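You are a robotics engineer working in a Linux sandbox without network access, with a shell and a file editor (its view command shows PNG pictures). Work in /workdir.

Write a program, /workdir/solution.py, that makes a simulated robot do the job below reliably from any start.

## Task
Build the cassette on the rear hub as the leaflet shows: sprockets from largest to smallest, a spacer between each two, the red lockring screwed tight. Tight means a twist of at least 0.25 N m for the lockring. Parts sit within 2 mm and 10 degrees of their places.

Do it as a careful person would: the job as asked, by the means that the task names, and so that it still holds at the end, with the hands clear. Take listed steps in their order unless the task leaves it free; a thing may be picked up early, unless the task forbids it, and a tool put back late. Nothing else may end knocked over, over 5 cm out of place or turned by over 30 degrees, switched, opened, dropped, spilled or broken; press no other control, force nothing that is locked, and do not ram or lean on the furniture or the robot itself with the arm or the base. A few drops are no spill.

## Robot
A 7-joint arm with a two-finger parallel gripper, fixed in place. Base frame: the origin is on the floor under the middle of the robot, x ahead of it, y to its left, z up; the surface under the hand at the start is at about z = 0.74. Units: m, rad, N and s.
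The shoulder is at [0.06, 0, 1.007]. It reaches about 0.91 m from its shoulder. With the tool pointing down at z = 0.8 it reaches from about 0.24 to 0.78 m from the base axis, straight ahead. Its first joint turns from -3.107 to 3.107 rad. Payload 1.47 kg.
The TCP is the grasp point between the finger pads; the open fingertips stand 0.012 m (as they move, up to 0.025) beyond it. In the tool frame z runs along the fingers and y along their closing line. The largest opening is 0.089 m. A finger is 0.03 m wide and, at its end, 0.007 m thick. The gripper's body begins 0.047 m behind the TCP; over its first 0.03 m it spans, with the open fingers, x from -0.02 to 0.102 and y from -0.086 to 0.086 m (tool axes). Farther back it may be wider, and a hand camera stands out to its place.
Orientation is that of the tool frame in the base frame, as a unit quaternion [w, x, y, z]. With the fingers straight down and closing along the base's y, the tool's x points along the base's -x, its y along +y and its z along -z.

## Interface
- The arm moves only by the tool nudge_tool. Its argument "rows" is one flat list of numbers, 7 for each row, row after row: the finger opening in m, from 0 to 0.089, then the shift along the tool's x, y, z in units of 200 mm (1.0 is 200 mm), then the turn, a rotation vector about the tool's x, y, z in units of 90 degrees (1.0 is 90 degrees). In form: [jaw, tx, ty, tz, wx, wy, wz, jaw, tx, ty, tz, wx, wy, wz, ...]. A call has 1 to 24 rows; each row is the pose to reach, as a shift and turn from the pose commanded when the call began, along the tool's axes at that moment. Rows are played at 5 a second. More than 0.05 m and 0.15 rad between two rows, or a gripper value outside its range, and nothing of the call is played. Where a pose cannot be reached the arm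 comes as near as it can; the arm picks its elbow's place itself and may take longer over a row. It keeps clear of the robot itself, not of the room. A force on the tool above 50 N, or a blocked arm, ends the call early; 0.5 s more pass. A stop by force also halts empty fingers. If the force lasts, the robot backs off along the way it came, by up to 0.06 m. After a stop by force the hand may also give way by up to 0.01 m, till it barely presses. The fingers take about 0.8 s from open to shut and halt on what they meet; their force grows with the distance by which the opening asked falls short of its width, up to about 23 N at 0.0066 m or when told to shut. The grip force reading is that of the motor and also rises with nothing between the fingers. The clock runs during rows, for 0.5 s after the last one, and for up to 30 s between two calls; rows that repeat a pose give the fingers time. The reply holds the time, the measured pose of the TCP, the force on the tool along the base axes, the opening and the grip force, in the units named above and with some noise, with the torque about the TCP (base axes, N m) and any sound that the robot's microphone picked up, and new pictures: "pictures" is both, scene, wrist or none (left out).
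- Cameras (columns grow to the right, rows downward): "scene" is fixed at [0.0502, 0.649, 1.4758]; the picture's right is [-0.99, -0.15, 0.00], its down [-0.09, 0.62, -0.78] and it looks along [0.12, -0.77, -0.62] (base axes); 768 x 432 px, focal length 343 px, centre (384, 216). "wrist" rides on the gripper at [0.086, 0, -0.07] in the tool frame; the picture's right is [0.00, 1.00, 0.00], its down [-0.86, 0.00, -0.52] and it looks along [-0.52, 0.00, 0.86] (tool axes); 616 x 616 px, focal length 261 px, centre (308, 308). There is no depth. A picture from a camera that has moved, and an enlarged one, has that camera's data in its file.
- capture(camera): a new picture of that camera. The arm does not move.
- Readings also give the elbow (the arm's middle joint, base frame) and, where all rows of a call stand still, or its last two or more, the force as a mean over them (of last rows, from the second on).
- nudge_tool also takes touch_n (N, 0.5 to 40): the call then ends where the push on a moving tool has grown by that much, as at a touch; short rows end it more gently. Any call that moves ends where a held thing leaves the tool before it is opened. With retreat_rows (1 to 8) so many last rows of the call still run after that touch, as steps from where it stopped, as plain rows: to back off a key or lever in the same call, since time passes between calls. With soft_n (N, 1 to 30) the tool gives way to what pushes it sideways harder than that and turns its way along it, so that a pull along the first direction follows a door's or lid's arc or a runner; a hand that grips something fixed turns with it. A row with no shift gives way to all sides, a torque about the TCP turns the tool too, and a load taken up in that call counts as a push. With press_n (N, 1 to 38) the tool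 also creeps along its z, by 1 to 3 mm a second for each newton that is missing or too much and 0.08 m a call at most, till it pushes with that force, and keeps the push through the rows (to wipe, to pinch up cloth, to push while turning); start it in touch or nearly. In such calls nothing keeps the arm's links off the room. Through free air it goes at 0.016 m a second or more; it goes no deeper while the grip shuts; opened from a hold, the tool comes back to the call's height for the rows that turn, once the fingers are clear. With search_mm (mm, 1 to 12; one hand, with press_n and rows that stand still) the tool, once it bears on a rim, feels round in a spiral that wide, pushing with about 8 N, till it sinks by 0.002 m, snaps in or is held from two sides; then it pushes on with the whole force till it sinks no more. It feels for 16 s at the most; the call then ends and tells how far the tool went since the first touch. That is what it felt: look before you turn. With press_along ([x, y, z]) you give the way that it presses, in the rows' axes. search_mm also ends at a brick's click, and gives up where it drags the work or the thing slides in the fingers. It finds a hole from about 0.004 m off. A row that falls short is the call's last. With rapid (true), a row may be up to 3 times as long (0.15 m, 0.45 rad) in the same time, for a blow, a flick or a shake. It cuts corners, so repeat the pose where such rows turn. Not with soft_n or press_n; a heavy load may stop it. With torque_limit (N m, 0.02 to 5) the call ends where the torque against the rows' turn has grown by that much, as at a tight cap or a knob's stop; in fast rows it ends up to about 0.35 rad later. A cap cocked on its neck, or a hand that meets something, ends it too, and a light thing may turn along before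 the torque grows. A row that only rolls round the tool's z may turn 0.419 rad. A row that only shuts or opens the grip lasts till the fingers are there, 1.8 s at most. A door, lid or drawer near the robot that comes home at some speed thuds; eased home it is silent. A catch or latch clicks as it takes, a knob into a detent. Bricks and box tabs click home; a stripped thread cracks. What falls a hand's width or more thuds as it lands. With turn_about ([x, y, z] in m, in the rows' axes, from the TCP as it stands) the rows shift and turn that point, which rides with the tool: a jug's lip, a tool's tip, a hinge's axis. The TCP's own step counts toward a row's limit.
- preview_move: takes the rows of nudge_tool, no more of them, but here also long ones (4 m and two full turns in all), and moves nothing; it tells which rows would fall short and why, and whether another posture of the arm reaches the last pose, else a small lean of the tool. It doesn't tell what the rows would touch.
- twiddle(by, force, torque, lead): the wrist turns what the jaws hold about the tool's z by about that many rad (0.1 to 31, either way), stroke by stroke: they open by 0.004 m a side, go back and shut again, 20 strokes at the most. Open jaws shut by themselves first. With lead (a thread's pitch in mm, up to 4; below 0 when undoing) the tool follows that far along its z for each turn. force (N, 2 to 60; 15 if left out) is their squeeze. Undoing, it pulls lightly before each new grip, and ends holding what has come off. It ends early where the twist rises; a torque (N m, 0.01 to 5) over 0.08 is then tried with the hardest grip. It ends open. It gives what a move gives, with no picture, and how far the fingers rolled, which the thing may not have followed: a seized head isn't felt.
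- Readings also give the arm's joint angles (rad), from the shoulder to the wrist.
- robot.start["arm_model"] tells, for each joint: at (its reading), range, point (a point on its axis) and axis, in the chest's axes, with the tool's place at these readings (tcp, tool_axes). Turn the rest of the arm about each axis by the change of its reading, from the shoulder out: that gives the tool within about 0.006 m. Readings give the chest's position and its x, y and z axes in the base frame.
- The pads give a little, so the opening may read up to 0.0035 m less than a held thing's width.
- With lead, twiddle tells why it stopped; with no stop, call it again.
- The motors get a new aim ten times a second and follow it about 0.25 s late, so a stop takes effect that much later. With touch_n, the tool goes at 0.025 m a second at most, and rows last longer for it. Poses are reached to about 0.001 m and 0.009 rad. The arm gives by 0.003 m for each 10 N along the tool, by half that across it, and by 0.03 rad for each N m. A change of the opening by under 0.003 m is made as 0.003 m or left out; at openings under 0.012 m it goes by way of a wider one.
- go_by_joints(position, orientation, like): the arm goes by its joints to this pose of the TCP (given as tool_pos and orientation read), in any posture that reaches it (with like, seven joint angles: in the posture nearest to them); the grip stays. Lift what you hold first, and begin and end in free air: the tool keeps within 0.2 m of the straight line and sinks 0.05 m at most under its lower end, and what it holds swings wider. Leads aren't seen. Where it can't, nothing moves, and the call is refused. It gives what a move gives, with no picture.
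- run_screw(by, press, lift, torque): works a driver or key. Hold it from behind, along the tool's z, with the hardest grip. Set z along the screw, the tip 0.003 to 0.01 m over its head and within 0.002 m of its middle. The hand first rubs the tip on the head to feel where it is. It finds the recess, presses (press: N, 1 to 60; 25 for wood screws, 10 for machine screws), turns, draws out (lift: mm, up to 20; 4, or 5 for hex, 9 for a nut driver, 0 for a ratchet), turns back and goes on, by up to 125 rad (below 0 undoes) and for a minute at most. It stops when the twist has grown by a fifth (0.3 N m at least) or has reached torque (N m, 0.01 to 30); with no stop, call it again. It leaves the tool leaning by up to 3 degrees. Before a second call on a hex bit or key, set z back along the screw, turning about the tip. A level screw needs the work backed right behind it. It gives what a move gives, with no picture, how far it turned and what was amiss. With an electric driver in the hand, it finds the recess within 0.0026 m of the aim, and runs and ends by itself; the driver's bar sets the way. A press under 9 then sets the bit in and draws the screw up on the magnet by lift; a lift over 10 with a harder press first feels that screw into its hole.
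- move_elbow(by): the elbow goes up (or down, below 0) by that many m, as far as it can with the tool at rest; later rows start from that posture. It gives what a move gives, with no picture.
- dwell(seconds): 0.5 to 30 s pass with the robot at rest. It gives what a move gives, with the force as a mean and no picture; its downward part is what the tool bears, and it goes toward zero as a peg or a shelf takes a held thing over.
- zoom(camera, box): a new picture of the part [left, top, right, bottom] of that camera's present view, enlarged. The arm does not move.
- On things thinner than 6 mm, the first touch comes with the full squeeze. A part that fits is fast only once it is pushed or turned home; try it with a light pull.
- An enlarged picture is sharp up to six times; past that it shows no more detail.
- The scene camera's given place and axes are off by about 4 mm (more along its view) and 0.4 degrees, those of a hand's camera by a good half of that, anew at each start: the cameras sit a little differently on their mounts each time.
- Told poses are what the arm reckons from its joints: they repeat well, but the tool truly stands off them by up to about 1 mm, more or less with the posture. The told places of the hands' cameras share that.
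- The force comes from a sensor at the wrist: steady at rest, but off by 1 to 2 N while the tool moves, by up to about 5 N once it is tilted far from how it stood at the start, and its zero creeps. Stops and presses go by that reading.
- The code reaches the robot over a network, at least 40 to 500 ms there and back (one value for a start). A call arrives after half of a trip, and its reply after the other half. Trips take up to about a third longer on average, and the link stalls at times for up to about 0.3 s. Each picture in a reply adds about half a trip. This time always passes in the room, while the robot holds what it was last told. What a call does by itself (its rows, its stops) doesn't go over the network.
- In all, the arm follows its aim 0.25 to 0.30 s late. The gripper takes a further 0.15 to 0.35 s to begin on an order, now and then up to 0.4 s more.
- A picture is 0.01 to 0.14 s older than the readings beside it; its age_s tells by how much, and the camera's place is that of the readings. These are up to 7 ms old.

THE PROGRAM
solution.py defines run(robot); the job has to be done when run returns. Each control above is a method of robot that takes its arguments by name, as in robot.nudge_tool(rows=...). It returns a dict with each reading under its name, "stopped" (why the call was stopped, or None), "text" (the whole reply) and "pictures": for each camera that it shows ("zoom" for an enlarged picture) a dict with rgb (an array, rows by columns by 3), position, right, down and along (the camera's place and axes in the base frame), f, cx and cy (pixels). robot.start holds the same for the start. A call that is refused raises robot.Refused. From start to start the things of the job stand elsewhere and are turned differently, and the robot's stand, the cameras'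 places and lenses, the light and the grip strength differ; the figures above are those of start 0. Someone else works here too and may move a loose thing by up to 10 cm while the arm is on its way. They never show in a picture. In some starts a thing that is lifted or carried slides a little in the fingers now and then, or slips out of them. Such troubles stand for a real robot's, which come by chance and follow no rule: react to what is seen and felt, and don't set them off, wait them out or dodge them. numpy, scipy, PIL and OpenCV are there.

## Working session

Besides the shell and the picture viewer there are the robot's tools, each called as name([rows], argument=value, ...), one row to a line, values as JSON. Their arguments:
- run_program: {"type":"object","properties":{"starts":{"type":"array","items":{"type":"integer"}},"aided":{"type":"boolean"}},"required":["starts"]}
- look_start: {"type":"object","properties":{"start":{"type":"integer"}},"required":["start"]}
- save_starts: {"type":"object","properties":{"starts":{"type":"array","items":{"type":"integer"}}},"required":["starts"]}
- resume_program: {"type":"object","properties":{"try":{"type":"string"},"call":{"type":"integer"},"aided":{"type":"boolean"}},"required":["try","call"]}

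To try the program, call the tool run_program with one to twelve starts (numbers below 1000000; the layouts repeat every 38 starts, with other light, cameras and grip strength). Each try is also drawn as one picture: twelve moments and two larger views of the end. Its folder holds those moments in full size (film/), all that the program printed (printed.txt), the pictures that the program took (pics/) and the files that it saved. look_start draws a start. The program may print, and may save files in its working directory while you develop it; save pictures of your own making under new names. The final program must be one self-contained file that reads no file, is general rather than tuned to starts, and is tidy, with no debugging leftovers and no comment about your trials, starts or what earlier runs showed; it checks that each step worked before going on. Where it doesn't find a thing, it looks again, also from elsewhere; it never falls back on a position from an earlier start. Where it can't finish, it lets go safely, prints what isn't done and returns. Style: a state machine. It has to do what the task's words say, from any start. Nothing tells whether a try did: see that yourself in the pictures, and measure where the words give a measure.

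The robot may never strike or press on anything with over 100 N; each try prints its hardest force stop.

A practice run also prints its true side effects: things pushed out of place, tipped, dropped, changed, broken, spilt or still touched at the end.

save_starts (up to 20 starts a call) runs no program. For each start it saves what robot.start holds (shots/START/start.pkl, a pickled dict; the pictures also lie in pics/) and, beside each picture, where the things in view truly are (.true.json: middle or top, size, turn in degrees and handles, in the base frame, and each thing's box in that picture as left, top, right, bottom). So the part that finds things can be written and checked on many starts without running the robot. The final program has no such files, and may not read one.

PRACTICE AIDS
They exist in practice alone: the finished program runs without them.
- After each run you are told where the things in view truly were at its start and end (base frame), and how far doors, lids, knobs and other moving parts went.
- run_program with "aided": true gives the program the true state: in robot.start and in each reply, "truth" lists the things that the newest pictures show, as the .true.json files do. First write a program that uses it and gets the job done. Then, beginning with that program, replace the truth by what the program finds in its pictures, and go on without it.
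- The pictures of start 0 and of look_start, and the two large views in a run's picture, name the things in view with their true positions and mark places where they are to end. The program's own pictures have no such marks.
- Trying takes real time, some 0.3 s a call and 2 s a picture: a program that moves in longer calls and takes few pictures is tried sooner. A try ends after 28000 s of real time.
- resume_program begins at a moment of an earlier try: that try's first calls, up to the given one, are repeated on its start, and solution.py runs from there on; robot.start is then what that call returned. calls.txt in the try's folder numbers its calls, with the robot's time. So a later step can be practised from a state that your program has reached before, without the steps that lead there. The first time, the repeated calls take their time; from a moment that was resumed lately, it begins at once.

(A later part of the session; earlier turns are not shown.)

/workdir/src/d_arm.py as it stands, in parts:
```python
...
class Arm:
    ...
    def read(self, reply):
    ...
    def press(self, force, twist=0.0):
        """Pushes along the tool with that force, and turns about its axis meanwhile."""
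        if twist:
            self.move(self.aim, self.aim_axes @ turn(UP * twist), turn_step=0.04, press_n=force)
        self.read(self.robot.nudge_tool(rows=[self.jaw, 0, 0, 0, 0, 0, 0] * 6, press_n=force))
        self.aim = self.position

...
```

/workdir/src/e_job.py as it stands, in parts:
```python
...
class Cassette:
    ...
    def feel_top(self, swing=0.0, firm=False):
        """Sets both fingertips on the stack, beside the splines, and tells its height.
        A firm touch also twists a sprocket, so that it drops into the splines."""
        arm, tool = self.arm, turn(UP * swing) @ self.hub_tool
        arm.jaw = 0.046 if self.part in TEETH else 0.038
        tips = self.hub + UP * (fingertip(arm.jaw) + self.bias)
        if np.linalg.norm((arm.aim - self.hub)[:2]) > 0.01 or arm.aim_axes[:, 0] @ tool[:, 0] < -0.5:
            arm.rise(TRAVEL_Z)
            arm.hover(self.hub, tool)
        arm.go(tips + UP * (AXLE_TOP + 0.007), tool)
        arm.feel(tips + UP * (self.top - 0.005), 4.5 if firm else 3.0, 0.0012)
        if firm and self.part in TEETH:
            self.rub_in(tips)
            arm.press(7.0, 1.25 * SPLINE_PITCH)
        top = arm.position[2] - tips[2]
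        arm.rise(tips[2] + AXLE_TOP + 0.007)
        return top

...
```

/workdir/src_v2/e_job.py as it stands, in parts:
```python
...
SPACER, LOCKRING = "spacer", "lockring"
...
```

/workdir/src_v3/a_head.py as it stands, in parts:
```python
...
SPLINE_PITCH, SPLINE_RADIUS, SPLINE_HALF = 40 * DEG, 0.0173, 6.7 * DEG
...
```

```bash
cd /workdir && python3 - <<'E'
p='src/e_job.py'; s=open(p).read()
old='''        A firm touch also twists a sprocket, so that it drops into the splines."""'''
new='''        A firm touch also twists the part: a sprocket drops into the splines, a cocked spacer comes free."""'''
assert old in s; s=s.replace(old,new)
old='''            arm.press(7.0, 1.25 * SPLINE_PITCH)
        top ='''
new='''            arm.press(7.0, 1.25 * SPLINE_PITCH)
        elif firm and self.part == SPACER:
            arm.press(3.0, 1.25 * SPLINE_PITCH)
        top ='''
assert old in s; s=s.replace(old,new)
open(p,'w').write(s)
E
python3 build.py dev; timeout 500 python3 t7.py 2>&1 | tail -5; cat src/b_view.py src/c2_parts.py | head -330
```

```text
dev 1471 lines
25 24:l18,s1 21:l7,s0 1s
26 lo:l12,s8 1s
29 sp:l6,s0 lo:l12,s0 1s
30 sp:l0,s-75 1s
33 lo:l6,s0 2s
# ---------------------------------------------------------------- pictures

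class View:
    """A picture with its camera; mount is a correction (shift, turn) in the camera's axes."""

    def __init__(self, picture, mount=np.zeros(6)):
        self.picture = picture
        self.rgb = picture["rgb"].astype(np.float32)
        self.focal = picture["f"]
        self.centre = np.array([picture["cx"], picture["cy"]])
        self.set_mount(mount)

    def set_mount(self, mount):
        told = np.column_stack([self.picture[k] for k in ("right", "down", "along")])
        self.eye = self.picture["position"] + told @ mount[:3]
        self.axes = told @ turn(mount[3:])

    def pixel(self, points):
        local = (points - self.eye) @ self.axes
        return self.centre + self.focal * local[..., :2] / np.maximum(local[..., 2:], 1e-3)

    def on_level(self, pixels, z):
        """Where the rays through these pixels meet the height z."""
        rays = np.c_[(pixels - self.centre) / self.focal, np.ones(len(pixels))] @ self.axes.T
        return self.eye + rays * ((z - self.eye[2]) / rays[:, 2:])

    def sample(self, image, points):
        pixels = self.pixel(points) - 0.5
        return map_coordinates(image, [pixels[..., 1], pixels[..., 0]], order=1, mode="nearest")

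    def warp(self, points):
        pixels = (self.pixel(points) - 0.5).astype(np.float32)
        return cv2.remap(self.rgb, pixels[..., 0], pixels[..., 1], cv2.INTER_LINEAR)


class Plan:
    """What a view shows of a level plane, as seen from straight above."""

    def __init__(self, view, middle, half, step):
        self.step = step
        line = np.arange(-round(half / step), round(half / step) + 1) * step
        self.points = middle + np.stack(np.broadcast_arrays(line[None], line[:, None], 0.0), -1)
        self.rgb = view.warp(self.points)
        self.seen = self.rgb.sum(-1) > 0
        red, green, blue = np.log(self.rgb + 6).transpose(2, 0, 1)
        self.light, self.warmth = np.log(self.rgb.mean(-1) + 6), red - blue
        self.red = ramp(red - green, 0.55, 0.8)
        self.wood = ramp(self.warmth, 0.25, 0.45) * (1 - self.red)
        self.table = ramp(-self.warmth, 0.03, 0.13)

    def black(self):
        """Where it is darker and greyer than the wood in view."""
        wood = self.wood >= min(0.5, self.wood.max())
        grey = ramp(-abs(self.warmth / max(0.6, np.median(self.warmth[wood])) - 0.15), -0.65, -0.25)
        dark = ramp(np.median(self.light[wood]) - self.light, 0.3, 0.9)
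        return (grey + dark) / 2 * (1 - self.red) * self.seen

    def offsets(self, reach):
        """The x and y of the cells of a kernel of that reach."""
        line = np.arange(-int(reach / self.step) - 1, int(reach / self.step) + 2) * self.step
        return np.meshgrid(line, line)

    def point(self, column, row):
        return self.points[0, 0] + np.array([column, row, 0.0]) * self.step


def ramp(values, low, high):
    return np.clip((values - low) / (high - low), 0, 1).astype(np.float32)


def mean_under(image, kernel):
    kernel = kernel.astype(np.float32)
    return cv2.filter2D(image, -1, kernel / kernel.sum(), borderType=cv2.BORDER_CONSTANT)


def peaks(score, apart, count):
    """The highest separate peaks as (value, column, row)."""
    score, found = score.copy(), []
    for _ in range(count):
        _, value, _, (column, row) = cv2.minMaxLoc(score)
        found.append((value, column, row))
        cv2.circle(score, (column, row), int(apart), -1e6, -1)
    return found


def find_trays(view, middle, half):
    """Wooden rectangles on the table as (middle, direction of the long side), best first."""
    plan = Plan(view, at_height(middle, TABLE_Z + 0.01), half, 0.004)
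    x, y = plan.offsets(0.17)
    inside, around = plan.wood - plan.table, plan.table - plan.wood
    yaws = np.arange(0, 180, 3) * DEG
    scores = []
    for yaw in yaws:
        out = np.maximum(abs(x * np.cos(yaw) + y * np.sin(yaw)) - TRAY_SIZE[0] / 2,
                         abs(y * np.cos(yaw) - x * np.sin(yaw)) - TRAY_SIZE[1] / 2)
        within, beside = mean_under(inside, out < 0), mean_under(around, (out > 0) & (out < 0.02))
        scores.append(np.where(np.minimum(within, beside + 0.3) > 0.4, within + beside, 0))
    scores = np.array(scores)
    return [(plan.point(column, row), yaws[scores[:, row, column].argmax()])
            for value, column, row in peaks(scores.max(0), 0.14 / plan.step, 2) if value > 0]


def find_red_feet(view, middle, half):
    """Red patches on the table that could be the hub's foot, the likeliest first."""
    plan = Plan(view, at_height(middle, TABLE_Z + 0.01), half, 0.002)
    radius = np.hypot(*plan.offsets(0.08))
    score = mean_under(plan.red, radius < 0.06) * mean_under(plan.table, abs(radius - 0.07) < 0.01)
    feet = []
    for value, column, row in peaks(score, 0.08 / plan.step, 3):
        near = np.linalg.norm(plan.points - plan.point(column, row), axis=-1) < 0.075
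        patch = plan.points[near & (plan.red > 0.5)]
        if value > 0.01 and len(patch):
            feet.append(patch.mean(0))
    return feet


def outline(part):
    """The corners of a part's rim and of its bore, each a loop with the metal on its left."""
    if part in TEETH:
        shares = np.r_[-TOOTH_SHARES[::-1], TOOTH_SHARES[:-1]]
        rises = np.r_[TOOTH_RISES[::-1], TOOTH_RISES[:-1]]
        rim = (pitch_radius(part) + rises) * np.exp(2j * np.pi * (np.arange(part)[:, None] + shares) / part)
        bore = BORE_RADII * np.exp(1j * (SPLINE_PITCH * np.arange(9)[:, None] + BORE_ANGLES))
    else:
        circle = np.exp(2j * np.pi * np.arange(48) / 48)
        rim, bore = RING_OUTER * circle, bore_radius(part) * circle
    return [np.c_[z.real, z.imag, 0 * z.real] for z in (rim.ravel(), bore.ravel()[::-1])]


class Edges:
    """The edges in a view of a part, whichever of their sides is the brighter. Poses come
    in bulk, as middles and frames. A frame's z is the part's axis, its x points at a tooth."""

    def __init__(self, view, part, place):
        self.view, self.part, self.loops = view, part, outline(part)
        self.per_mm = 0.001 * view.focal / ((place - view.eye) @ view.axes[:, 2])
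        colours = self.blur(np.log(view.rgb + 15), 0.22)
        slopes = (cv2.Sobel(colours, -1, 1, 0) + 1j * cv2.Sobel(colours, -1, 0, 1)) * self.per_mm / 8
        # The square of a slope keeps an edge's direction and drops its sign.
        flow = (slopes ** 2).sum(-1) / ((abs(slopes) ** 2).sum(-1) + 0.03)
        self.flow = np.dstack([flow.real, flow.imag]).astype(np.float32)
        self.rims = self.blur(np.linalg.norm(self.flow, axis=-1), 2.2)
        red = self.blur(ramp(colours[..., 0] - colours[..., 1], 0.5, 0.75), 2.0)
        if part in TEETH:
            self.rims = self.blur(self.rims - np.linalg.norm(self.blur(self.flow, 2.2), axis=-1), 1.0)
        else:
            self.rims = red if part == LOCKRING else self.rims * ramp(-red, -0.5, -0.2)

    def blur(self, image, millimetres):
        return cv2.GaussianBlur(image, (0, 0), max(0.6, millimetres * self.per_mm))

    def pixels(self, middles, frames, points):
        """Where the part's points show, as complex numbers, a row for each pose."""
        view = self.view
        local = np.float32(view.axes.T @ frames).reshape(-1, 3) @ np.float32(points.T)
        local = local.reshape(len(frames), 3, -1) + np.float32((middles - view.eye) @ view.axes)[..., None]
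        x, y, z = local.transpose(1, 0, 2)
        return (x + 1j * y) * (np.float32(view.focal) / z) + np.complex64(complex(*view.centre - 0.5))

    @staticmethod
    def at(image, pixels):
        return cv2.remap(image, pixels.real.copy(), pixels.imag.copy(), cv2.INTER_LINEAR)

    def guesses(self, floors, rng, count=30000):
        """Random poses with the lowest point between these heights and the rim on some edge."""
        radius, weights = rim_radius(self.part), self.rims.ravel().astype(float).clip(1e-4) ** 3
        row, column = np.divmod(rng.choice(len(weights), count, p=weights / weights.sum()), self.rims.shape[1])
        angles = rng.uniform(0, 2 * np.pi, (count, 3))
        angles[:, 1] = np.arccos(rng.uniform(0, 1, count) ** (1.0 if self.part in TEETH else 0.4))
        frames = Rotation.from_euler("ZXZ", angles).as_matrix()
        spokes = (radius - 0.003) * frames[..., 0]
        heights = rng.uniform(*floors, count) + radius * np.sin(angles[:, 1]) + spokes[:, 2]
        return self.view.on_level(np.c_[column, row] + 0.5, heights[:, None]) - spokes, frames

    def roughly(self, middles, frames):
        """How well each pose has a rim of the part's size, and none inside it."""
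        rim = rim_radius(self.part) - (0.0035 if self.part in TEETH else 0.0018)
        inside = 0.5 * (rim + 0.016) if self.part in TEETH else 0.011
        circle = np.array([heading(angle) for angle in np.arange(0, 360, 15) * DEG])
        pixels = self.pixels(middles, frames, np.r_[rim * circle, inside * circle[::2]])
        values = np.sqrt(self.at(self.rims, pixels).clip(0))
        return values[:, :24].mean(1) - 0.6 * values[:, 24:].mean(1)

    def exactly(self, middles, frames, flow):
        """How many mm of the outline show at each pose, and how many could.
        What a straight edge would give as well is left out of both."""
        toward = np.einsum("ni,nij->nj", self.view.eye - middles, frames)
        lift = frames[..., 2] * np.sign(toward[:, 2:]) * thickness(self.part) / 2
        wanted, seen = [], []
        for loop in self.loops:
            outward = np.cross(np.roll(loop, -1, 0) - loop, UP)
            for face, shows in ((lift, True), (-lift, toward @ outward.T > 0)):
                corners = self.pixels(middles + face, frames, loop)
                sides = np.roll(corners, -1, 1) - corners
                wanted.append(-sides ** 2 / (abs(sides) + 1e-6) * shows)
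                seen.append(self.at(flow, corners + sides / 2).view(np.complex64)[..., 0])
        wanted, seen = np.hstack(wanted), np.hstack(seen)
        lengths = abs(wanted)
        telling = np.conj(wanted - lengths * wanted.sum(1, keepdims=True) / lengths.sum(1, keepdims=True))
        return np.real([seen * telling, wanted / (lengths + 1e-6) * telling]).sum(-1) / self.per_mm


class Finder:
    """Fits a part's pose to some views. The part's lowest point lies between the floors."""

    def __init__(self, views, part, place, floors):
        self.edges = [Edges(view, part, place) for view in views]
        self.part, self.radius, self.floors = part, rim_radius(part), floors
        self.rng = np.random.default_rng()
        self.soft, self.sharp = self.clearness(0.9), self.clearness(0.3)

    def rough(self, middles, frames):
        return sum(view.roughly(middles, frames) for view in self.edges) - self.misplaced(middles, frames) / 20

    def misplaced(self, middles, frames):
        level = abs(frames[:, 2, 2]).clip(0, 1)
        lowest = middles[:, 2] - self.radius * np.sqrt(1 - level ** 2) - level * thickness(self.part) / 2
        return ((lowest - lowest.clip(*self.floors)) / 0.01) ** 2

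    def clearness(self, millimetres):
        """A score for poses: the share of the outline that shows within so many millimetres."""
        flows = [view.blur(view.flow, millimetres) for view in self.edges]

        def score(middles, frames):
            shown, possible = sum(view.exactly(middles, frames, flow) for view, flow in zip(self.edges, flows))
            return shown / (possible + 2000 * self.radius) - self.misplaced(middles, frames)
        return score

    @staticmethod
    def best(score, middles, frames, count, apart=0.008):
        """The best poses that differ from each other, in their order."""
        order, kept = np.argsort(-score(middles, frames))[:3000], []
        while len(order) and len(kept) < count:
            kept.append(order[0])
            alike = ((np.linalg.norm(middles[order] - middles[order[0]], axis=1) < apart)
                     & (abs(frames[order, :, 2] @ frames[order[0], :, 2]) > 0.97))
            order = order[~alike]
        return middles[kept], frames[kept]

    @staticmethod
    def choose(score, middles, frames, shifts, turns):
        """Each pose changed by the best of its shifts and turns."""
        count, brood = shifts.shape[:2]
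        middles = (middles[:, None] + shifts).reshape(-1, 3)
        frames = np.repeat(frames, brood, 0) @ Rotation.from_rotvec(turns.reshape(-1, 3)).as_matrix()
        chosen = score(middles, frames).reshape(count, brood).argmax(1) + brood * np.arange(count)
        return middles[chosen], frames[chosen]

    def climb(self, score, middles, frames, spread, rounds, brood):
        """Improves each pose by random steps that start at spread and shrink."""
        for size in spread * 0.75 ** np.arange(rounds):
            steps = self.rng.normal(size=(len(middles), brood, 6)) * size
            steps *= self.rng.uniform(0.2, 1, (len(middles), brood, 1))
            steps[:, 0] = 0
            middles, frames = self.choose(score, middles, frames, steps[..., :3], steps[..., 3:] / self.radius)
        return middles, frames

    def spin(self, score, middles, frames, teeth):
        """Each sprocket's pose spun by the best of these numbers of teeth."""
        if self.part not in TEETH:
            return middles, frames
        turns = np.tile(np.outer(teeth * 2 * np.pi / self.part, UP), (len(middles), 1, 1))
        return self.choose(score, middles, frames, 0 * turns, turns)

    def settle(self, *poses):
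        """The middle, frame and clearness of the best pose near any of these."""
        poses = self.spin(self.soft, *poses, np.arange(6) / 6)
        poses = self.best(self.soft, *self.climb(self.soft, *poses, 0.0025, 5, 40), 8, 0.001)
        poses = self.best(self.soft, *self.climb(self.soft, *poses, 0.002, 7, 100), 3, 0.001)
        poses = self.best(self.sharp, *self.climb(self.sharp, *poses, 0.001, 9, 150), 1)
        middles, frames = self.spin(self.sharp, *poses, np.arange(9))
        return middles[0], frames[0], self.sharp(middles, frames)[0]

    def standing(self, middle, yaw):
        """The fit of a sprocket that stands near this place, along this direction."""
        line = np.arange(-0.016, 0.017, 0.002)
        grid = middle + np.stack(np.broadcast_arrays(line[:, None], line, 0.0), -1).reshape(-1, 3)
        frames = Rotation.from_euler("ZXZ", [(yaw + swing, np.pi / 2 + lean, 0.4 * np.pi * step / self.part)
                                             for swing in (-0.04, 0.04) for lean in (-0.06, 0.06)
                                             for step in range(5)]).as_matrix()
        poses = np.repeat(grid, len(frames), 0), np.tile(frames, (len(grid), 1, 1))
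        return self.settle(*self.best(self.soft, *poses, 16, 0.003))

    def anywhere(self, allowed):
        """The fit of the part in any pose whose middle is allowed."""
        def score(middles, frames):
            return self.rough(middles, frames) - 10.0 * ~allowed(middles)

        found = [self.best(score, *view.guesses(self.floors, self.rng), 12) for view in self.edges * 8]
        poses = self.climb(score, *map(np.concatenate, zip(*found)), 0.006, 7, 40)
        return self.settle(*self.best(score, *poses, 40))


def find_rings(view, part, middle, half, step):
    """The middles of the spacers, or lockrings, that lie on the board's rails, the clearest first."""
    level = RAIL_Z + (LOCKRING_THICK / 2 if part == LOCKRING else SPACER_THICK)
    plan = Plan(view, at_height(middle, level), half, step)
    colour = plan.red if part == LOCKRING else plan.black()
    radius, inner = np.hypot(*plan.offsets(0.027)), bore_radius(part)
    band = ramp(radius, inner - step, inner + step) * ramp(-radius, -RING_OUTER - step, step - RING_OUTER)
    beside = (abs(radius - (inner + RING_OUTER) / 2) < 0.007) * (1 - band)
    score = mean_under(colour, band) - mean_under(colour, beside)
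    rings = []
    for value, column, row in peaks(score, 0.03 / step, 8):
        if value > 0.33:
            near = np.linalg.norm(plan.points - plan.point(column, row), axis=-1) < 0.005
            weight = np.maximum(score - 0.85 * value, 0) * near
            middle = (plan.points * weight[..., None]).sum((0, 1)) / weight.sum()
            rings.append(at_height(middle, RAIL_Z + thickness(part) / 2))
    return rings
```

run_program(starts=[118,144,126,128,130,135,136,147,120,121,123,125])

```text
start 118: the program ran to its end; ended at 1111 s after 466 calls; force stops 0; side effects: none; picture: runs/050_start118/film.png
truly, at the start (base frame, m): twenty-eight tooth sprocket middle [0.725, -0.084, 0.806], turned -109.0 degrees; sprocket spacer middle [0.485, -0.336, 0.759], turned -61.0 degrees; twenty-four tooth sprocket middle [0.766, 0.034, 0.798], turned -109.0 degrees; sprocket spacer middle [0.521, -0.402, 0.759], turned -61.0 degrees; twenty-one tooth sprocket middle [0.719, 0.051, 0.793], turned -109.0 degrees; sprocket spacer middle [0.557, -0.468, 0.759], turned -61.0 degrees; eighteen tooth sprocket middle [0.679, -0.068, 0.787], turned -109.0 degrees; sprocket spacer middle [0.551, -0.3, 0.759], turned -61.0 degrees; sixteen tooth sprocket middle [0.633, -0.052, 0.783], turned -109.0 degrees; sprocket spacer middle [0.587, -0.365, 0.759], turned -61.0 degrees; fourteen tooth sprocket middle [0.674, 0.066, 0.779], turned -109.0 degrees; lockring middle [0.624, -0.431, 0.761], turned -61.0 degrees
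truly, at the end (base frame, m): twenty-eight tooth sprocket middle [0.66, -0.25, 0.859], turned 111.0 degrees; twenty-four tooth sprocket middle [0.66, -0.25, 0.864], turned 110.0 degrees; twenty-one tooth sprocket middle [0.66, -0.25, 0.87], turned 111.0 degrees; eighteen tooth sprocket middle [0.66, -0.25, 0.875], turned 110.0 degrees; sixteen tooth sprocket middle [0.66, -0.25, 0.881], turned 111.0 degrees; fourteen tooth sprocket middle [0.66, -0.25, 0.886], turned 108.0 degrees; lockring middle [0.66, -0.25, 0.892], turned -40.0 degrees; spacer board middle [0.557, -0.387, 0.748], turned -61.0 degrees; leaflet middle [0.949, -0.308, 0.873], turned -98.0 degrees; sprocket rack middle [0.698, -0.011, 0.751], turned -109.0 degrees
The cassette is built and its lockring is tight.

start 144: the program ran to its end; ended at 1216 s after 464 calls; force stops 0; side effects: none; picture: runs/050_start144/film.png
truly, at the start (base frame, m): twenty-eight tooth sprocket middle [0.565, 0.08, 0.806], turned -118.0 degrees; sprocket spacer middle [0.482, -0.083, 0.759], turned -64.0 degrees; twenty-four tooth sprocket middle [0.623, 0.191, 0.798], turned -118.0 degrees; sprocket spacer middle [0.515, -0.15, 0.759], turned -64.0 degrees; twenty-one tooth sprocket middle [0.579, 0.214, 0.793], turned -118.0 degrees; sprocket spacer middle [0.548, -0.218, 0.759], turned -64.0 degrees; eighteen tooth sprocket middle [0.521, 0.103, 0.787], turned -118.0 degrees; sprocket spacer middle [0.55, -0.05, 0.759], turned -64.0 degrees; sixteen tooth sprocket middle [0.479, 0.126, 0.783], turned -118.0 degrees; sprocket spacer middle [0.583, -0.117, 0.759], turned -64.0 degrees; fourteen tooth sprocket middle [0.537, 0.236, 0.779], turned -118.0 degrees; lockring middle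 [0.616, -0.184, 0.761], turned -64.0 degrees; spacer board middle [0.549, -0.134, 0.748], turned -64.0 degrees
truly, at the end (base frame, m): twenty-eight tooth sprocket middle [0.66, 0.0, 0.859], turned 150.0 degrees; twenty-four tooth sprocket middle [0.66, 0.0, 0.864], turned 151.0 degrees; twenty-one tooth sprocket middle [0.66, 0.0, 0.87], turned 151.0 degrees; eighteen tooth sprocket middle [0.66, 0.0, 0.875], turned 149.0 degrees; sixteen tooth sprocket middle [0.66, 0.001, 0.881], turned 149.0 degrees; fourteen tooth sprocket middle [0.66, 0.0, 0.886], turned 151.0 degrees; lockring middle [0.66, 0.0, 0.892], turned 18.0 degrees; leaflet middle [0.863, -0.105, 0.873], turned -90.0 degrees; spacer board middle [0.547, -0.131, 0.748], turned -64.0 degrees; sprocket rack middle [0.551, 0.156, 0.751], turned -118.0 degrees
The cassette is built and its lockring is tight.

start 126: the program ran to its end; ended at 1395 s after 501 calls; force stops 0; side effects: none; picture: runs/050_start126/film.png
truly, at the start (base frame, m): twenty-eight tooth sprocket middle [0.516, -0.094, 0.806], turned -126.0 degrees; sprocket spacer middle [0.516, -0.285, 0.759], turned -98.0 degrees; twenty-four tooth sprocket middle [0.589, 0.007, 0.798], turned -126.0 degrees; sprocket spacer middle [0.505, -0.359, 0.759], turned -98.0 degrees; twenty-one tooth sprocket middle [0.549, 0.036, 0.793], turned -126.0 degrees; sprocket spacer middle [0.494, -0.433, 0.759], turned -98.0 degrees; eighteen tooth sprocket middle [0.476, -0.066, 0.787], turned -126.0 degrees; sprocket spacer middle [0.591, -0.296, 0.759], turned -98.0 degrees; sixteen tooth sprocket middle [0.437, -0.038, 0.783], turned -126.0 degrees; sprocket spacer middle [0.58, -0.37, 0.759], turned -98.0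 degrees; fourteen tooth sprocket middle [0.51, 0.064, 0.779], turned -126.0 degrees; lockring middle [0.57, -0.444, 0.761], turned -98.0 degrees; sprocket rack middle [0.513, -0.018, 0.751], turned -126.0 degrees
truly, at the end (base frame, m): 
spacer: it slipped out of the fingers
spacer: it slipped out of the fingers
spacer: it slipped out of the fingers
spacer: it does not go home
spacer: it does not go home
spacer: it does not go home
spacer: it does not go home
Not done: spacer, 24-tooth sprocket, spacer, 21-tooth sprocket, spacer, 18-tooth sprocket, spacer, 16-tooth sprocket, spacer, 14-tooth sprocket, lockring.

start 128: the program ran to its end; ended at 1076 s after 444 calls; force stops 0; side effects: none; picture: runs/050_start128/film.png
truly, at the start (base frame, m): twenty-eight tooth sprocket middle [0.527, 0.427, 0.806], turned -105.0 degrees; sprocket spacer middle [0.53, 0.221, 0.759], turned -89.0 degrees; twenty-four tooth sprocket middle [0.559, 0.548, 0.798], turned -105.0 degrees; sprocket spacer middle [0.531, 0.146, 0.759], turned -89.0 degrees; twenty-one tooth sprocket middle [0.511, 0.56, 0.793], turned -105.0 degrees; sprocket spacer middle [0.531, 0.071, 0.759], turned -89.0 degrees; eighteen tooth sprocket middle [0.48, 0.439, 0.787], turned -105.0 degrees; sprocket spacer middle [0.606, 0.222, 0.759], turned -89.0 degrees; sixteen tooth sprocket middle [0.433, 0.452, 0.783], turned -105.0 degrees; sprocket spacer middle [0.607, 0.147, 0.759], turned -89.0 degrees; fourteen tooth sprocket middle [0.465, 0.573, 0.779], turned -105.0 degrees; lockring middle [0.608, 0.072, 0.761], turned -89.0 degrees
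truly, at the end (base frame, m): twenty-eight tooth sprocket middle [0.61, 0.4, 0.859], turned -170.0 degrees; twenty-four tooth sprocket middle [0.61, 0.4, 0.864], turned -170.0 degrees; twenty-one tooth sprocket middle [0.61, 0.401, 0.87], turned -170.0 degrees; eighteen tooth sprocket middle [0.61, 0.4, 0.875], turned -172.0 degrees; sixteen tooth sprocket middle [0.61, 0.4, 0.881], turned -172.0 degrees; fourteen tooth sprocket middle [0.61, 0.4, 0.886], turned -169.0 degrees; lockring middle [0.61, 0.4, 0.892], turned 54.0 degrees; sprocket rack middle [0.497, 0.497, 0.751], turned -105.0 degrees; leaflet middle [0.849, 0.389, 0.873], turned -74.0 degrees; spacer board middle [0.569, 0.147, 0.748], turned -89.0 degrees
The cassette is built and its lockring is tight.

start 130: the program ran to its end; ended at 1225 s after 481 calls; force stops 0; side effects: none; picture: runs/050_start130/film.png
truly, at the start (base frame, m): twenty-eight tooth sprocket middle [0.8, 0.073, 0.806], turned -64.0 degrees; sprocket spacer middle [0.607, -0.296, 0.759], turned -122.0 degrees; twenty-four tooth sprocket middle [0.745, 0.185, 0.798], turned -64.0 degrees; sprocket spacer middle [0.567, -0.36, 0.759], turned -122.0 degrees; twenty-one tooth sprocket middle [0.701, 0.163, 0.793], turned -64.0 degrees; sprocket spacer middle [0.527, -0.423, 0.759], turned -122.0 degrees; eighteen tooth sprocket middle [0.757, 0.051, 0.787], turned -64.0 degrees; sprocket spacer middle [0.671, -0.337, 0.759], turned -122.0 degrees; sixteen tooth sprocket middle [0.713, 0.03, 0.783], turned -63.0 degrees; sprocket spacer middle [0.632, -0.4, 0.759], turned -122.0 degrees; fourteen tooth sprocket middle [0.658, 0.142, 0.779], turned -63.0 degrees; lockring middle [0.592, -0.464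, 0.761], turned -122.0 degrees
truly, at the end (base frame, m): twenty-eight tooth sprocket middle [0.71, -0.15, 0.859], turned 110.0 degrees; twenty-four tooth sprocket middle [0.71, -0.15, 0.864], turned 150.0 degrees; twenty-one tooth sprocket middle [0.71, -0.15, 0.87], turned 150.0 degrees; eighteen tooth sprocket middle [0.71, -0.15, 0.875], turned 149.0 degrees; sixteen tooth sprocket middle [0.71, -0.15, 0.881], turned 149.0 degrees; fourteen tooth sprocket middle [0.71, -0.15, 0.886], turned 146.0 degrees; lockring middle [0.71, -0.15, 0.892], turned 33.0 degrees; leaflet middle [0.98, -0.135, 0.873], turned -93.0 degrees; sprocket rack middle [0.732, 0.106, 0.751], turned -64.0 degrees; spacer board middle [0.6, -0.38, 0.748], turned -122.0 degrees
The cassette is built and its lockring is tight.

start 135: the program ran to its end; ended at 1091 s after 438 calls; force stops 0; side effects: none; picture: runs/050_start135/film.png
truly, at the start (base frame, m): twenty-eight tooth sprocket middle [0.315, 0.596, 0.806], turned -11.0 degrees; sprocket spacer middle [0.49, 0.312, 0.759], turned -41.0 degrees; twenty-four tooth sprocket middle [0.192, 0.618, 0.798], turned -11.0 degrees; sprocket spacer middle [0.547, 0.263, 0.759], turned -41.0 degrees; twenty-one tooth sprocket middle [0.183, 0.569, 0.793], turned -11.0 degrees; sprocket spacer middle [0.604, 0.214, 0.759], turned -41.0 degrees; eighteen tooth sprocket middle [0.306, 0.547, 0.787], turned -11.0 degrees; sprocket spacer middle [0.54, 0.369, 0.759], turned -41.0 degrees; sixteen tooth sprocket middle [0.298, 0.5, 0.783], turned -10.0 degrees; sprocket spacer middle [0.596, 0.32, 0.759], turned -41.0 degrees; fourteen tooth sprocket middle [0.175, 0.522, 0.779], turned -10.0 degrees;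 lockring middle [0.653, 0.272, 0.761], turned -41.0 degrees; spacer board middle [0.572, 0.292, 0.748], turned -41.0 degrees
truly, at the end (base frame, m): twenty-eight tooth sprocket middle [0.502, 0.502, 0.859], turned -165.0 degrees; twenty-four tooth sprocket middle [0.502, 0.502, 0.864], turned -165.0 degrees; twenty-one tooth sprocket middle [0.502, 0.502, 0.87], turned -165.0 degrees; eighteen tooth sprocket middle [0.502, 0.502, 0.875], turned -166.0 degrees; sixteen tooth sprocket middle [0.502, 0.502, 0.881], turned -166.0 degrees; fourteen tooth sprocket middle [0.502, 0.502, 0.886], turned -166.0 degrees; lockring middle [0.502, 0.502, 0.892], turned 67.0 degrees; leaflet middle [0.649, 0.669, 0.873], turned -35.0 degrees; spacer board middle [0.572, 0.292, 0.748], turned -41.0 degrees; sprocket rack middle [0.247, 0.56, 0.751], turned -10.0 degrees
The cassette is built and its lockring is tight.

start 136: the program ran to its end; ended at 1036 s after 447 calls; force stops 0; side effects: none; picture: runs/050_start136/film.png
truly, at the start (base frame, m): twenty-eight tooth sprocket middle [0.487, -0.457, 0.806], turned -108.0 degrees; sprocket spacer middle [0.149, -0.561, 0.759], turned -103.0 degrees; twenty-four tooth sprocket middle [0.524, -0.338, 0.798], turned -108.0 degrees; sprocket spacer middle [0.133, -0.635, 0.759], turned -103.0 degrees; twenty-one tooth sprocket middle [0.477, -0.323, 0.793], turned -108.0 degrees; sprocket spacer middle [0.116, -0.708, 0.759], turned -103.0 degrees; eighteen tooth sprocket middle [0.44, -0.442, 0.787], turned -108.0 degrees; sprocket spacer middle [0.224, -0.578, 0.759], turned -103.0 degrees; sixteen tooth sprocket middle [0.394, -0.428, 0.783], turned -107.0 degrees; sprocket spacer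 middle [0.207, -0.652, 0.759], turned -103.0 degrees; fourteen tooth sprocket middle [0.431, -0.309, 0.779], turned -107.0 degrees; lockring middle [0.19, -0.725, 0.761], turned -103.0 degrees; sprocket rack middle [0.46, -0.386, 0.751], turned -107.0 degrees
truly, at the end (base frame, m): twenty-eight tooth sprocket middle [0.36, -0.573, 0.859], turned 105.0 degrees; twenty-four tooth sprocket middle [0.36, -0.573, 0.864], turned 104.0 degrees; twenty-one tooth sprocket middle [0.36, -0.573, 0.87], turned 105.0 degrees; eighteen tooth sprocket middle [0.36, -0.573, 0.875], turned 104.0 degrees; sixteen tooth sprocket middle [0.36, -0.573, 0.881], turned 103.0 degrees; fourteen tooth sprocket middle [0.36, -0.573, 0.886], turned 105.0 degrees; lockring middle [0.361, -0.573, 0.892], turned -59.0 degrees; spacer board middle [0.17, -0.643, 0.748], turned -103.0 degrees; leaflet middle [0.56, -0.76, 0.873], turned -145.0 degrees; sprocket rack middle [0.457, -0.384, 0.751], turned -107.0 degrees
The cassette is built and its lockring is tight.

start 147: the program ran to its end; ended at 1161 s after 459 calls; force stops 0; side effects: none; picture: runs/050_start147/film.png
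truly, at the start (base frame, m): twenty-eight tooth sprocket middle [0.606, 0.037, 0.806], turned -61.0 degrees; sprocket spacer middle [0.553, -0.305, 0.759], turned -104.0 degrees; twenty-four tooth sprocket middle [0.545, 0.146, 0.798], turned -61.0 degrees; sprocket spacer middle [0.534, -0.378, 0.759], turned -104.0 degrees; twenty-one tooth sprocket middle [0.502, 0.121, 0.793], turned -61.0 degrees; sprocket spacer middle [0.516, -0.45, 0.759], turned -104.0 degrees; eighteen tooth sprocket middle [0.564, 0.013, 0.787], turned -61.0 degrees; sprocket spacer middle [0.627, -0.324, 0.759], turned -104.0 degrees; sixteen tooth sprocket middle [0.521, -0.011, 0.783], turned -60.0 degrees; sprocket spacer middle [0.608, -0.397, 0.759], turned -104.0 degrees; fourteen tooth sprocket middle [0.46, 0.098, 0.779], turned -60.0 degrees; lockring middle [0.589, -0.469, 0.761], turned -104.0 degrees; spacer board middle [0.571, -0.387, 0.748], turned -104.0 degrees
truly, at the end (base frame, m): twenty-eight tooth sprocket middle [0.61, -0.15, 0.859], turned 150.0 degrees; twenty-four tooth sprocket middle [0.61, -0.15, 0.864], turned 150.0 degrees; twenty-one tooth sprocket middle [0.61, -0.15, 0.87], turned 150.0 degrees; eighteen tooth sprocket middle [0.61, -0.15, 0.875], turned 150.0 degrees; sixteen tooth sprocket middle [0.61, -0.15, 0.881], turned 150.0 degrees; fourteen tooth sprocket middle [0.61, -0.15, 0.886], turned 151.0 degrees; lockring middle [0.61, -0.15, 0.892], turned -71.0 degrees; leaflet middle [0.868, -0.092, 0.873], turned -77.0 degrees; sprocket rack middle [0.534, 0.065, 0.751], turned -60.0 degrees; spacer board middle [0.569, -0.391, 0.748], turned -105.0 degrees
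lockring: it slipped out of the fingers
The cassette is built and its lockring is tight.

start 120: the program ran to its end; ended at 1068 s after 464 calls; force stops 0; side effects: none; picture: runs/050_start120/film.png
truly, at the start (base frame, m): twenty-eight tooth sprocket middle [0.65, 0.066, 0.806], turned -81.0 degrees; sprocket spacer middle [0.435, -0.301, 0.759], turned -65.0 degrees; twenty-four tooth sprocket middle [0.631, 0.189, 0.798], turned -81.0 degrees; sprocket spacer middle [0.466, -0.369, 0.759], turned -65.0 degrees; twenty-one tooth sprocket middle [0.582, 0.181, 0.793], turned -81.0 degrees; sprocket spacer middle [0.498, -0.437, 0.759], turned -65.0 degrees; eighteen tooth sprocket middle [0.602, 0.058, 0.787], turned -81.0 degrees; sprocket spacer middle [0.503, -0.268, 0.759], turned -65.0 degrees; sixteen tooth sprocket middle [0.554, 0.05, 0.783], turned -81.0 degrees; sprocket spacer middle [0.535, -0.336, 0.759], turned -65.0 degrees; fourteen tooth sprocket middle [0.534, 0.174, 0.779], turned -81.0 degrees; lockring middle [0.567, -0.404, 0.761], turned -65.0 degrees
truly, at the end (base frame, m): twenty-eight tooth sprocket middle [0.61, -0.15, 0.859], turned 150.0 degrees; twenty-four tooth sprocket middle [0.61, -0.15, 0.864], turned 150.0 degrees; twenty-one tooth sprocket middle [0.61, -0.15, 0.87], turned 149.0 degrees; eighteen tooth sprocket middle [0.61, -0.15, 0.875], turned 149.0 degrees; sixteen tooth sprocket middle [0.61, -0.15, 0.881], turned 149.0 degrees; fourteen tooth sprocket middle [0.61, -0.15, 0.886], turned 148.0 degrees; lockring middle [0.61, -0.15, 0.892], turned 19.0 degrees; leaflet middle [0.847, -0.035, 0.873], turned -104.0 degrees; spacer board middle [0.501, -0.352, 0.748], turned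 -65.0 degrees; sprocket rack middle [0.593, 0.117, 0.751], turned -81.0 degrees
18-tooth sprocket: it slipped out of the fingers
The cassette is built and its lockring is tight.

start 121: the program ran to its end; ended at 1220 s after 436 calls; force stops 0; side effects: none; picture: runs/050_start121/film.png
truly, at the start (base frame, m): twenty-eight tooth sprocket middle [0.559, 0.444, 0.806], turned -86.0 degrees; sprocket spacer middle [0.548, 0.113, 0.759], turned -98.0 degrees; twenty-four tooth sprocket middle [0.548, 0.568, 0.798], turned -86.0 degrees; sprocket spacer middle [0.537, 0.039, 0.759], turned -98.0 degrees; twenty-one tooth sprocket middle [0.499, 0.564, 0.793], turned -86.0 degrees; sprocket spacer middle [0.527, -0.035, 0.759], turned -98.0 degrees; eighteen tooth sprocket middle [0.51, 0.44, 0.787], turned -86.0 degrees; sprocket spacer middle [0.623, 0.102, 0.759], turned -98.0 degrees; sixteen tooth sprocket middle [0.462, 0.436, 0.783], turned -85.0 degrees; sprocket spacer middle [0.613, 0.028, 0.759], turned -98.0 degrees; fourteen tooth sprocket middle [0.451, 0.56, 0.779], turned -85.0 degrees; lockring middle [0.602, -0.046, 0.761], turned -98.0 degrees
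truly, at the end (base frame, m): twenty-eight tooth sprocket middle [0.61, 0.301, 0.859], turned -170.0 degrees; twenty-four tooth sprocket middle [0.61, 0.3, 0.864], turned -170.0 degrees; twenty-one tooth sprocket middle [0.61, 0.3, 0.87], turned -170.0 degrees; eighteen tooth sprocket middle [0.61, 0.3, 0.875], turned -170.0 degrees; sixteen tooth sprocket middle [0.61, 0.3, 0.881], turned -172.0 degrees; fourteen tooth sprocket middle [0.61, 0.3, 0.886], turned -173.0 degrees; lockring middle [0.61, 0.3, 0.892], turned 43.0 degrees; leaflet middle [0.832, 0.236, 0.873], turned -93.0 degrees; sprocket rack middle [0.507, 0.5, 0.751], turned -85.0 degrees; spacer board middle [0.575, 0.033, 0.748], turned -98.0 degrees
The cassette is built and its lockring is tight.

start 123: the program ran to its end; ended at 1043 s after 435 calls; force stops 0; side effects: none; picture: runs/050_start123/film.png
truly, at the start (base frame, m): twenty-eight tooth sprocket middle [0.684, 0.103, 0.806], turned -58.0 degrees; sprocket spacer middle [0.535, -0.237, 0.759], turned -102.0 degrees; twenty-four tooth sprocket middle [0.618, 0.209, 0.798], turned -58.0 degrees; sprocket spacer middle [0.52, -0.311, 0.759], turned -102.0 degrees; twenty-one tooth sprocket middle [0.576, 0.183, 0.793], turned -58.0 degrees; sprocket spacer middle [0.505, -0.384, 0.759], turned -102.0 degrees; eighteen tooth sprocket middle [0.643, 0.077, 0.787], turned -58.0 degrees; sprocket spacer middle [0.61, -0.253, 0.759], turned -102.0 degrees; sixteen tooth sprocket middle [0.602, 0.051, 0.783], turned -58.0 degrees; sprocket spacer middle [0.594, -0.326, 0.759], turned -102.0 degrees; fourteen tooth sprocket middle [0.535, 0.157, 0.779], turned -58.0 degrees; lockring middle [0.58, -0.4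, 0.761], turned -102.0 degrees; spacer board middle [0.557, -0.318, 0.748], turned -102.0 degrees
truly, at the end (base frame, m): twenty-eight tooth sprocket middle [0.66, -0.1, 0.859], turned 150.0 degrees; twenty-four tooth sprocket middle [0.66, -0.1, 0.864], turned 150.0 degrees; twenty-one tooth sprocket middle [0.66, -0.1, 0.87], turned 150.0 degrees; eighteen tooth sprocket middle [0.66, -0.1, 0.875], turned 149.0 degrees; sixteen tooth sprocket middle [0.66, -0.1, 0.881], turned 149.0 degrees; fourteen tooth sprocket middle [0.66, -0.1, 0.886], turned 148.0 degrees; lockring middle [0.66, -0.1, 0.892], turned 6.0 degrees; leaflet middle [0.913, -0.123, 0.873], turned -105.0 degrees; sprocket rack middle [0.612, 0.129, 0.751], turned -58.0 degrees; spacer board middle [0.557, -0.318, 0.748], turned -102.0 degrees
The cassette is built and its lockring is tight.

start 125: the program ran to its end; ended at 1458 s after 612 calls; force stops 0; side effects: none; picture: runs/050_start125/film.png
truly, at the start (base frame, m): twenty-eight tooth sprocket middle [0.526, 0.34, 0.806], turned -124.0 degrees; sprocket spacer middle [0.598, 0.082, 0.759], turned -110.0 degrees; twenty-four tooth sprocket middle [0.596, 0.444, 0.798], turned -124.0 degrees; sprocket spacer middle [0.572, 0.012, 0.759], turned -110.0 degrees; twenty-one tooth sprocket middle [0.555, 0.472, 0.793], turned -124.0 degrees; sprocket spacer middle [0.546, -0.058, 0.759], turned -110.0 degrees; eighteen tooth sprocket middle [0.485, 0.368, 0.787], turned -124.0 degrees; sprocket spacer middle [0.67, 0.056, 0.759], turned -110.0 degrees; sixteen tooth sprocket middle [0.445, 0.395, 0.783], turned -124.0 degrees; sprocket spacer middle [0.644, -0.015, 0.759], turned -110.0 degrees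; fourteen tooth sprocket middle [0.515, 0.498, 0.779], turned -124.0 degrees; lockring middle [0.618, -0.085, 0.761], turned -110.0 degrees; spacer board middle [0.608, -0.001, 0.748], turned -110.0 degrees
truly, at the end (base frame, m): twenty-eight tooth sprocket middle [0.61, 0.2, 0.859], turned -170.0 degrees; sprocket spacer middle [0.598, 0.082, 0.759], turned -110.0 degrees; twenty-four tooth sprocket middle [0.61, 0.2, 0.864], turned -170.0 degrees; sprocket spacer middle [0.572, 0.012, 0.759], turned -110.0 degrees; twenty-one tooth sprocket middle [0.555, 0.472, 0.793], turned -124.0 degrees; eighteen tooth sprocket middle [0.485, 0.368, 0.787], turned -124.0 degrees; sprocket spacer middle [0.67, 0.053, 0.759], turned -111.0 degrees; sixteen tooth sprocket middle [0.445, 0.395, 0.783], turned -124.0 degrees; sprocket spacer middle [0.661, 0.119, 0.746], turned 158.0 degrees; fourteen tooth sprocket middle [0.515, 0.499, 0.779], turned -124.0 degrees; lockring middle [0.615, 0.196, 0.891], turned -98.0 degrees; leaflet middle [0.847, 0.121, 0.873], turned -85.0 degrees; spacer board middle [0.608, -0.002, 0.748], turned -110.0 degrees; sprocket rack middle [0.52, 0.417, 0.751], turned -124.0 degrees
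spacer: it slipped out of the fingers
spacer: it slipped out of the fingers
spacer: it has shifted in the fingers
spacer: it has shifted in the fingers
spacer: the arm was stopped on its way
spacer: the arm was stopped on its way
spacer: the arm was stopped on its way
spacer: the arm was stopped on its way
spacer: the arm was stopped on its way
spacer: the arm was stopped on its way
spacer: the arm was stopped on its way
spacer: it does not go home
Not done: spacer, 21-tooth sprocket, spacer, 18-tooth sprocket, spacer, 16-tooth sprocket, spacer, 14-tooth sprocket, lockring.
```

```bash
cd /workdir; python3 rep.py 050 90 | cut -c1-2600
```

```text
050_start118 |28 |s |24 low39.6 |s |21 slid(-0,0,4) |s |18 slid(-0,0,6) |s |16 slid(1,-0,3) |s [314]!floor 0.0005 |s |14 |L slid(-2,0,-0) low42.0 low42.4 gap3.3 twid( 14) twid(['the', 'twist', 'at', 'the'] 5) tw0.52/28N [465]lockring top 0.0093
050_start120 |28 |s |24 slid(-0,0,7) |s |21 |s |18 [221]TROUBLE pick_standing it slipped out of the fingers [0.5987 0.0579 0.9314] 492.6 |18 slid(6,-0,-4) low39.2 |s |16 |s |14 |L low42.1 low42.0 gap3.3 twid( 14) twid(['the', 'twist', 'at', 'the'] 5) tw0.46/28N [463]lockring top 0.0091
050_start121 |28 |s |24 |s |21 |s |18 |s |16 |s |14 |L low42.6 low42.7 gap3.6 twid( 14) twid(['the', 'twist', 'at', 'the'] 5) tw0.49/28N [435]lockring top 0.0091
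050_start123 |28 low39.6 |s |24 |s |21 |s |18 |s |16 |s |14 |L low42.1 low41.9 gap3.2 twid( 14) twid(['the', 'twist', 'at', 'the'] 11) tw0.42/21N [434]lockring top 0.009
050_start125 |28 slid(-2,-0,6) |s [71]TROUBLE carry_flat it slipped out of the fingers [0.6104 0.2008 0.9372] 145.3 |24 slid(-0,-0,2) |s [134]TROUBLE carry_flat it slipped out of the fingers [0.638 0.0895 0.9752] 299.3 gap-3.7 gap-3.6 [153]!glimpse spacer [ 0.6176 -0.0837 0.7599] 0.5774 [157]!close spacer [ 0.6177 -0.0841 0.7604] 19.8981 0.5646 |s [179]!glimpse spacer [ 0.6392 -0.0239 0.7632] 0.5413 [183]!close spacer [ 0.6395 -0.0245 0.7618] 13.5233 0.5753 slid(11,-1,2) slid(-6,-0,-1) slid(-7,-1,-2) [214]TROUBLE fit_flat it has shifted in the fingers [0.6088 0.1974 0.9224] 486.4 |s [229]!glimpse spacer [0.5842 0.1668 0.8818] 0.1684 [233]!close spacer [0.5738 0.2081 0.8834] 84.1809 0.1924 [233]!glimpse spacer [ 0.6395 -0.0217 0.7633] 0.4209 [237]!close spacer [ 0.6397 -0.0238 0.762 ] 15.8033 0.5756 slid(-6,1,1) slid(-6,2,1) slid(-5,1,1) [268]TROUBLE fit_flat it has shifted in the fingers [0.6125 0.1939 0.9221] 606.8 |s [283]!glimpse spacer [0.6185 0.1451 0.8788] 0.2436 [287]!close spacer [0.6177 0.1702 0.8794] 64.5408 0.1406 [287]!glimpse spacer [ 0.6414 -0.0214 0.7616] 0.4425 [291]!close spacer [ 0.6411 -0.0232 0.7618] 17.7074 0.5744 slid(-11,-3,4) slid(-10,-3,3) slid(2,12,-1) low47.4 gap24.5 [337]TROUBLE press_home the arm was stopped on its way [0.609 0.2006 0.9331] 762.0 gap27.9 [372]TROUBLE press_home the arm was stopped on its way [0.6094 0.2007 0.9336] 838.3 gap27.9 gap16.5 gap15.2 [419]TROUBLE press_home the arm was stopped on its way [0.6095 0.2003 0.9342] 949.6 gap21.1 gap14.9 [438]TROUBLE press_home the arm was stopped on its way [0.6098 0.2008 0.9334] 1000.4 gap15.3 gap15.2 [457]TROUBLE press_home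 the arm was stopped on its way [0.609 0.2012 0.9337] 1051.0 gap20.8 gap22.8 gap16.0 gap24.7 gap15.9 gap24.9 gap15.9 [508]TROUBLE press_home the arm was stopped on its way [0.6097 0.2012 0.9337] 1192.4 gap28.0 gap15.1 [550]TROUBLE press_home the arm was stopped on its way [0.6096 0.2001 0.9346] 1289.0 gap15.0 gap14.8 gap26.1 gap15.1 gap25.3 gap16.8 gap15.0 gap24.9 gap14.9 [609]TROUBLE press_home it does not go home [0.6098 0.2014 0.9344] 1452.0
050_start126 |28 |s [64]TROUBLE carry_flat it slipped out of the fingers [ 0.6102 -0.1499 0.9366] 128.5 gap13.3 gap-3.3 gap-3.4 [91]!glimpse spacer [ 0.6005 -0.1926 0.8783] 0.2168 [95]!close spacer [ 0.6058 -0.1845 0.8782] 76.8996 0.1507 [95]!glimpse spacer [ 0.518 -0.2836 0.7572] 0.4255 [99]!close spacer [ 0.5159 -0.2839 0.7586] 9.3986 0.5876 [103]!floor 0.0004 [107]TROUBLE pick_lying it slipped out of the fingers [ 0.5311 -0.285 0.8958] 238.9 |s [115]!close spacer [ 0.5163 -0.3262 0.7598] 73.4844 0.2054 [119]!glimpse spacer [ 0.5803 -0.3738 0.7595] 0.6499 [123]!close spacer [ 0.5813 -0.3738 0.7573] 13.0365 0.5754 [136]TROUBLE put_back it slipped out of the fingers [ 0.4953 -0.4319 0.7813] 309.0 |s low36.1 gap20.8 gap17.2 gap14.9 gap-3.6 gap20.4 gap-3.9 [219]!glimpse spacer [ 0.585 -0.306 0.7603] 0.6157 [223]!close spacer [ 0.585 -0.3062 0.7582] 5.2244 0.5888 low34.7 gap3.7 gap3.6 gap3.7 gap3.6 gap3.6 gap3.6 gap3.7 gap3.6 gap3.6 [306]TROUBLE press_home it does not go home [ 0.611 -0.1499 0.9356] 785.3 gap3.5 gap3.5 gap3.7 gap3.6 gap3.4 gap3.5 gap3.5 gap3.6 gap3.5 [370]TROUBLE press_home it does not go home [ 0.6101 -0.1498 0.9353] 987.0 gap3.6 gap3.5 gap3.6 gap3.5 gap3.4 gap3.4 gap3.4 gap3.6 gap3.6 [434]TROUBLE press_home it does not go home [ 0.6099 -0.1496 0.9354] 1187.7 gap3.5 gap3.6 gap3.5 gap3.3 gap3.5 gap3.8 gap3.7 gap3.8 gap3.6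 [498]TROUBLE press_home it does not go home [ 0.6104 -0.1496 0.9355] 1389.1
050_start128 |28 |s |24 |s |21 slid(2,0,-1) |s |18 |s |16 slid(2,-0,-1) |s |14 |L low43.2 low42.9 gap3.5 twid( 14) twid(['the', 'twist', 'at', 'the'] 5) tw0.50/27N [443]lockring top 0.0093
050_start130 |28 |s slid(3,-0,0) |24 |s slid(3,0,0) |21 slid(0,0,3) |s slid(5,-1,0) slid(-3,1,-0) low34.8 |18 |s slid(2,-0,-0) |16 slid(1,-0,2) |s slid(2,0,0) |14 gap7.8 |L slid(4,-0,0) low44.4 slid(-0,-1,-0) low44.7 gap3.2 twid( 14) twid(['the', 'twist', 'at', 'the'] 5) tw0.42/20N [480]lockring top 0.0088
050_start135 |28 slid(1,0,3) |s |24 slid(1,0,5) |s |21 |s |18 |s |16 |s |14 |L low43.5 low43.6 gap3.5 twid( 14) twid(['the', 'twist', 'at', 'the'] 5) tw0.50/28N [437]lockring top 0.009
050_start136 |28 |s |24 |s |21 |s |18 |s |16 slid(1,0,9) |s |14 |L low41.7 low41.8 gap3.4 twid( 14) twid(['the', 'twist', 'at', 'the'] 5) tw0.47/25N [446]lockring top 0.0093
050_start144 |28 |s |24 |s |21 low40.2 |s |18 |s low35.0 |16 |s [311]!floor 0.0003 |s |14 |L low43.0 low43.0 gap3.3 twid( 14) twid(['the', 'twist', 'at', 'the'] 5) tw0.47/27N [463]lockring top 0.009
050_start147 |28 |s |24 |s |21 |s |18 |s |16 slid(1,0,4) |s |14 |L [367]TROUBLE pick_lying it slipped out of the fingers [ 0.5897 -0.4704 0.7929] 891.3 |L [377]!glimpse lockring [ 0.5897 -0.4702 0.7614] 0.5409 [383]!close lockring [ 0.5893 -0.4702 0.7619] 0.5598 0.6774 low44.1 low44.6 gap3.4 twid( 14) twid(['the', 'twist', 'at', 'the'] 5) tw0.42/26N [458]lockring top 0.009
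```

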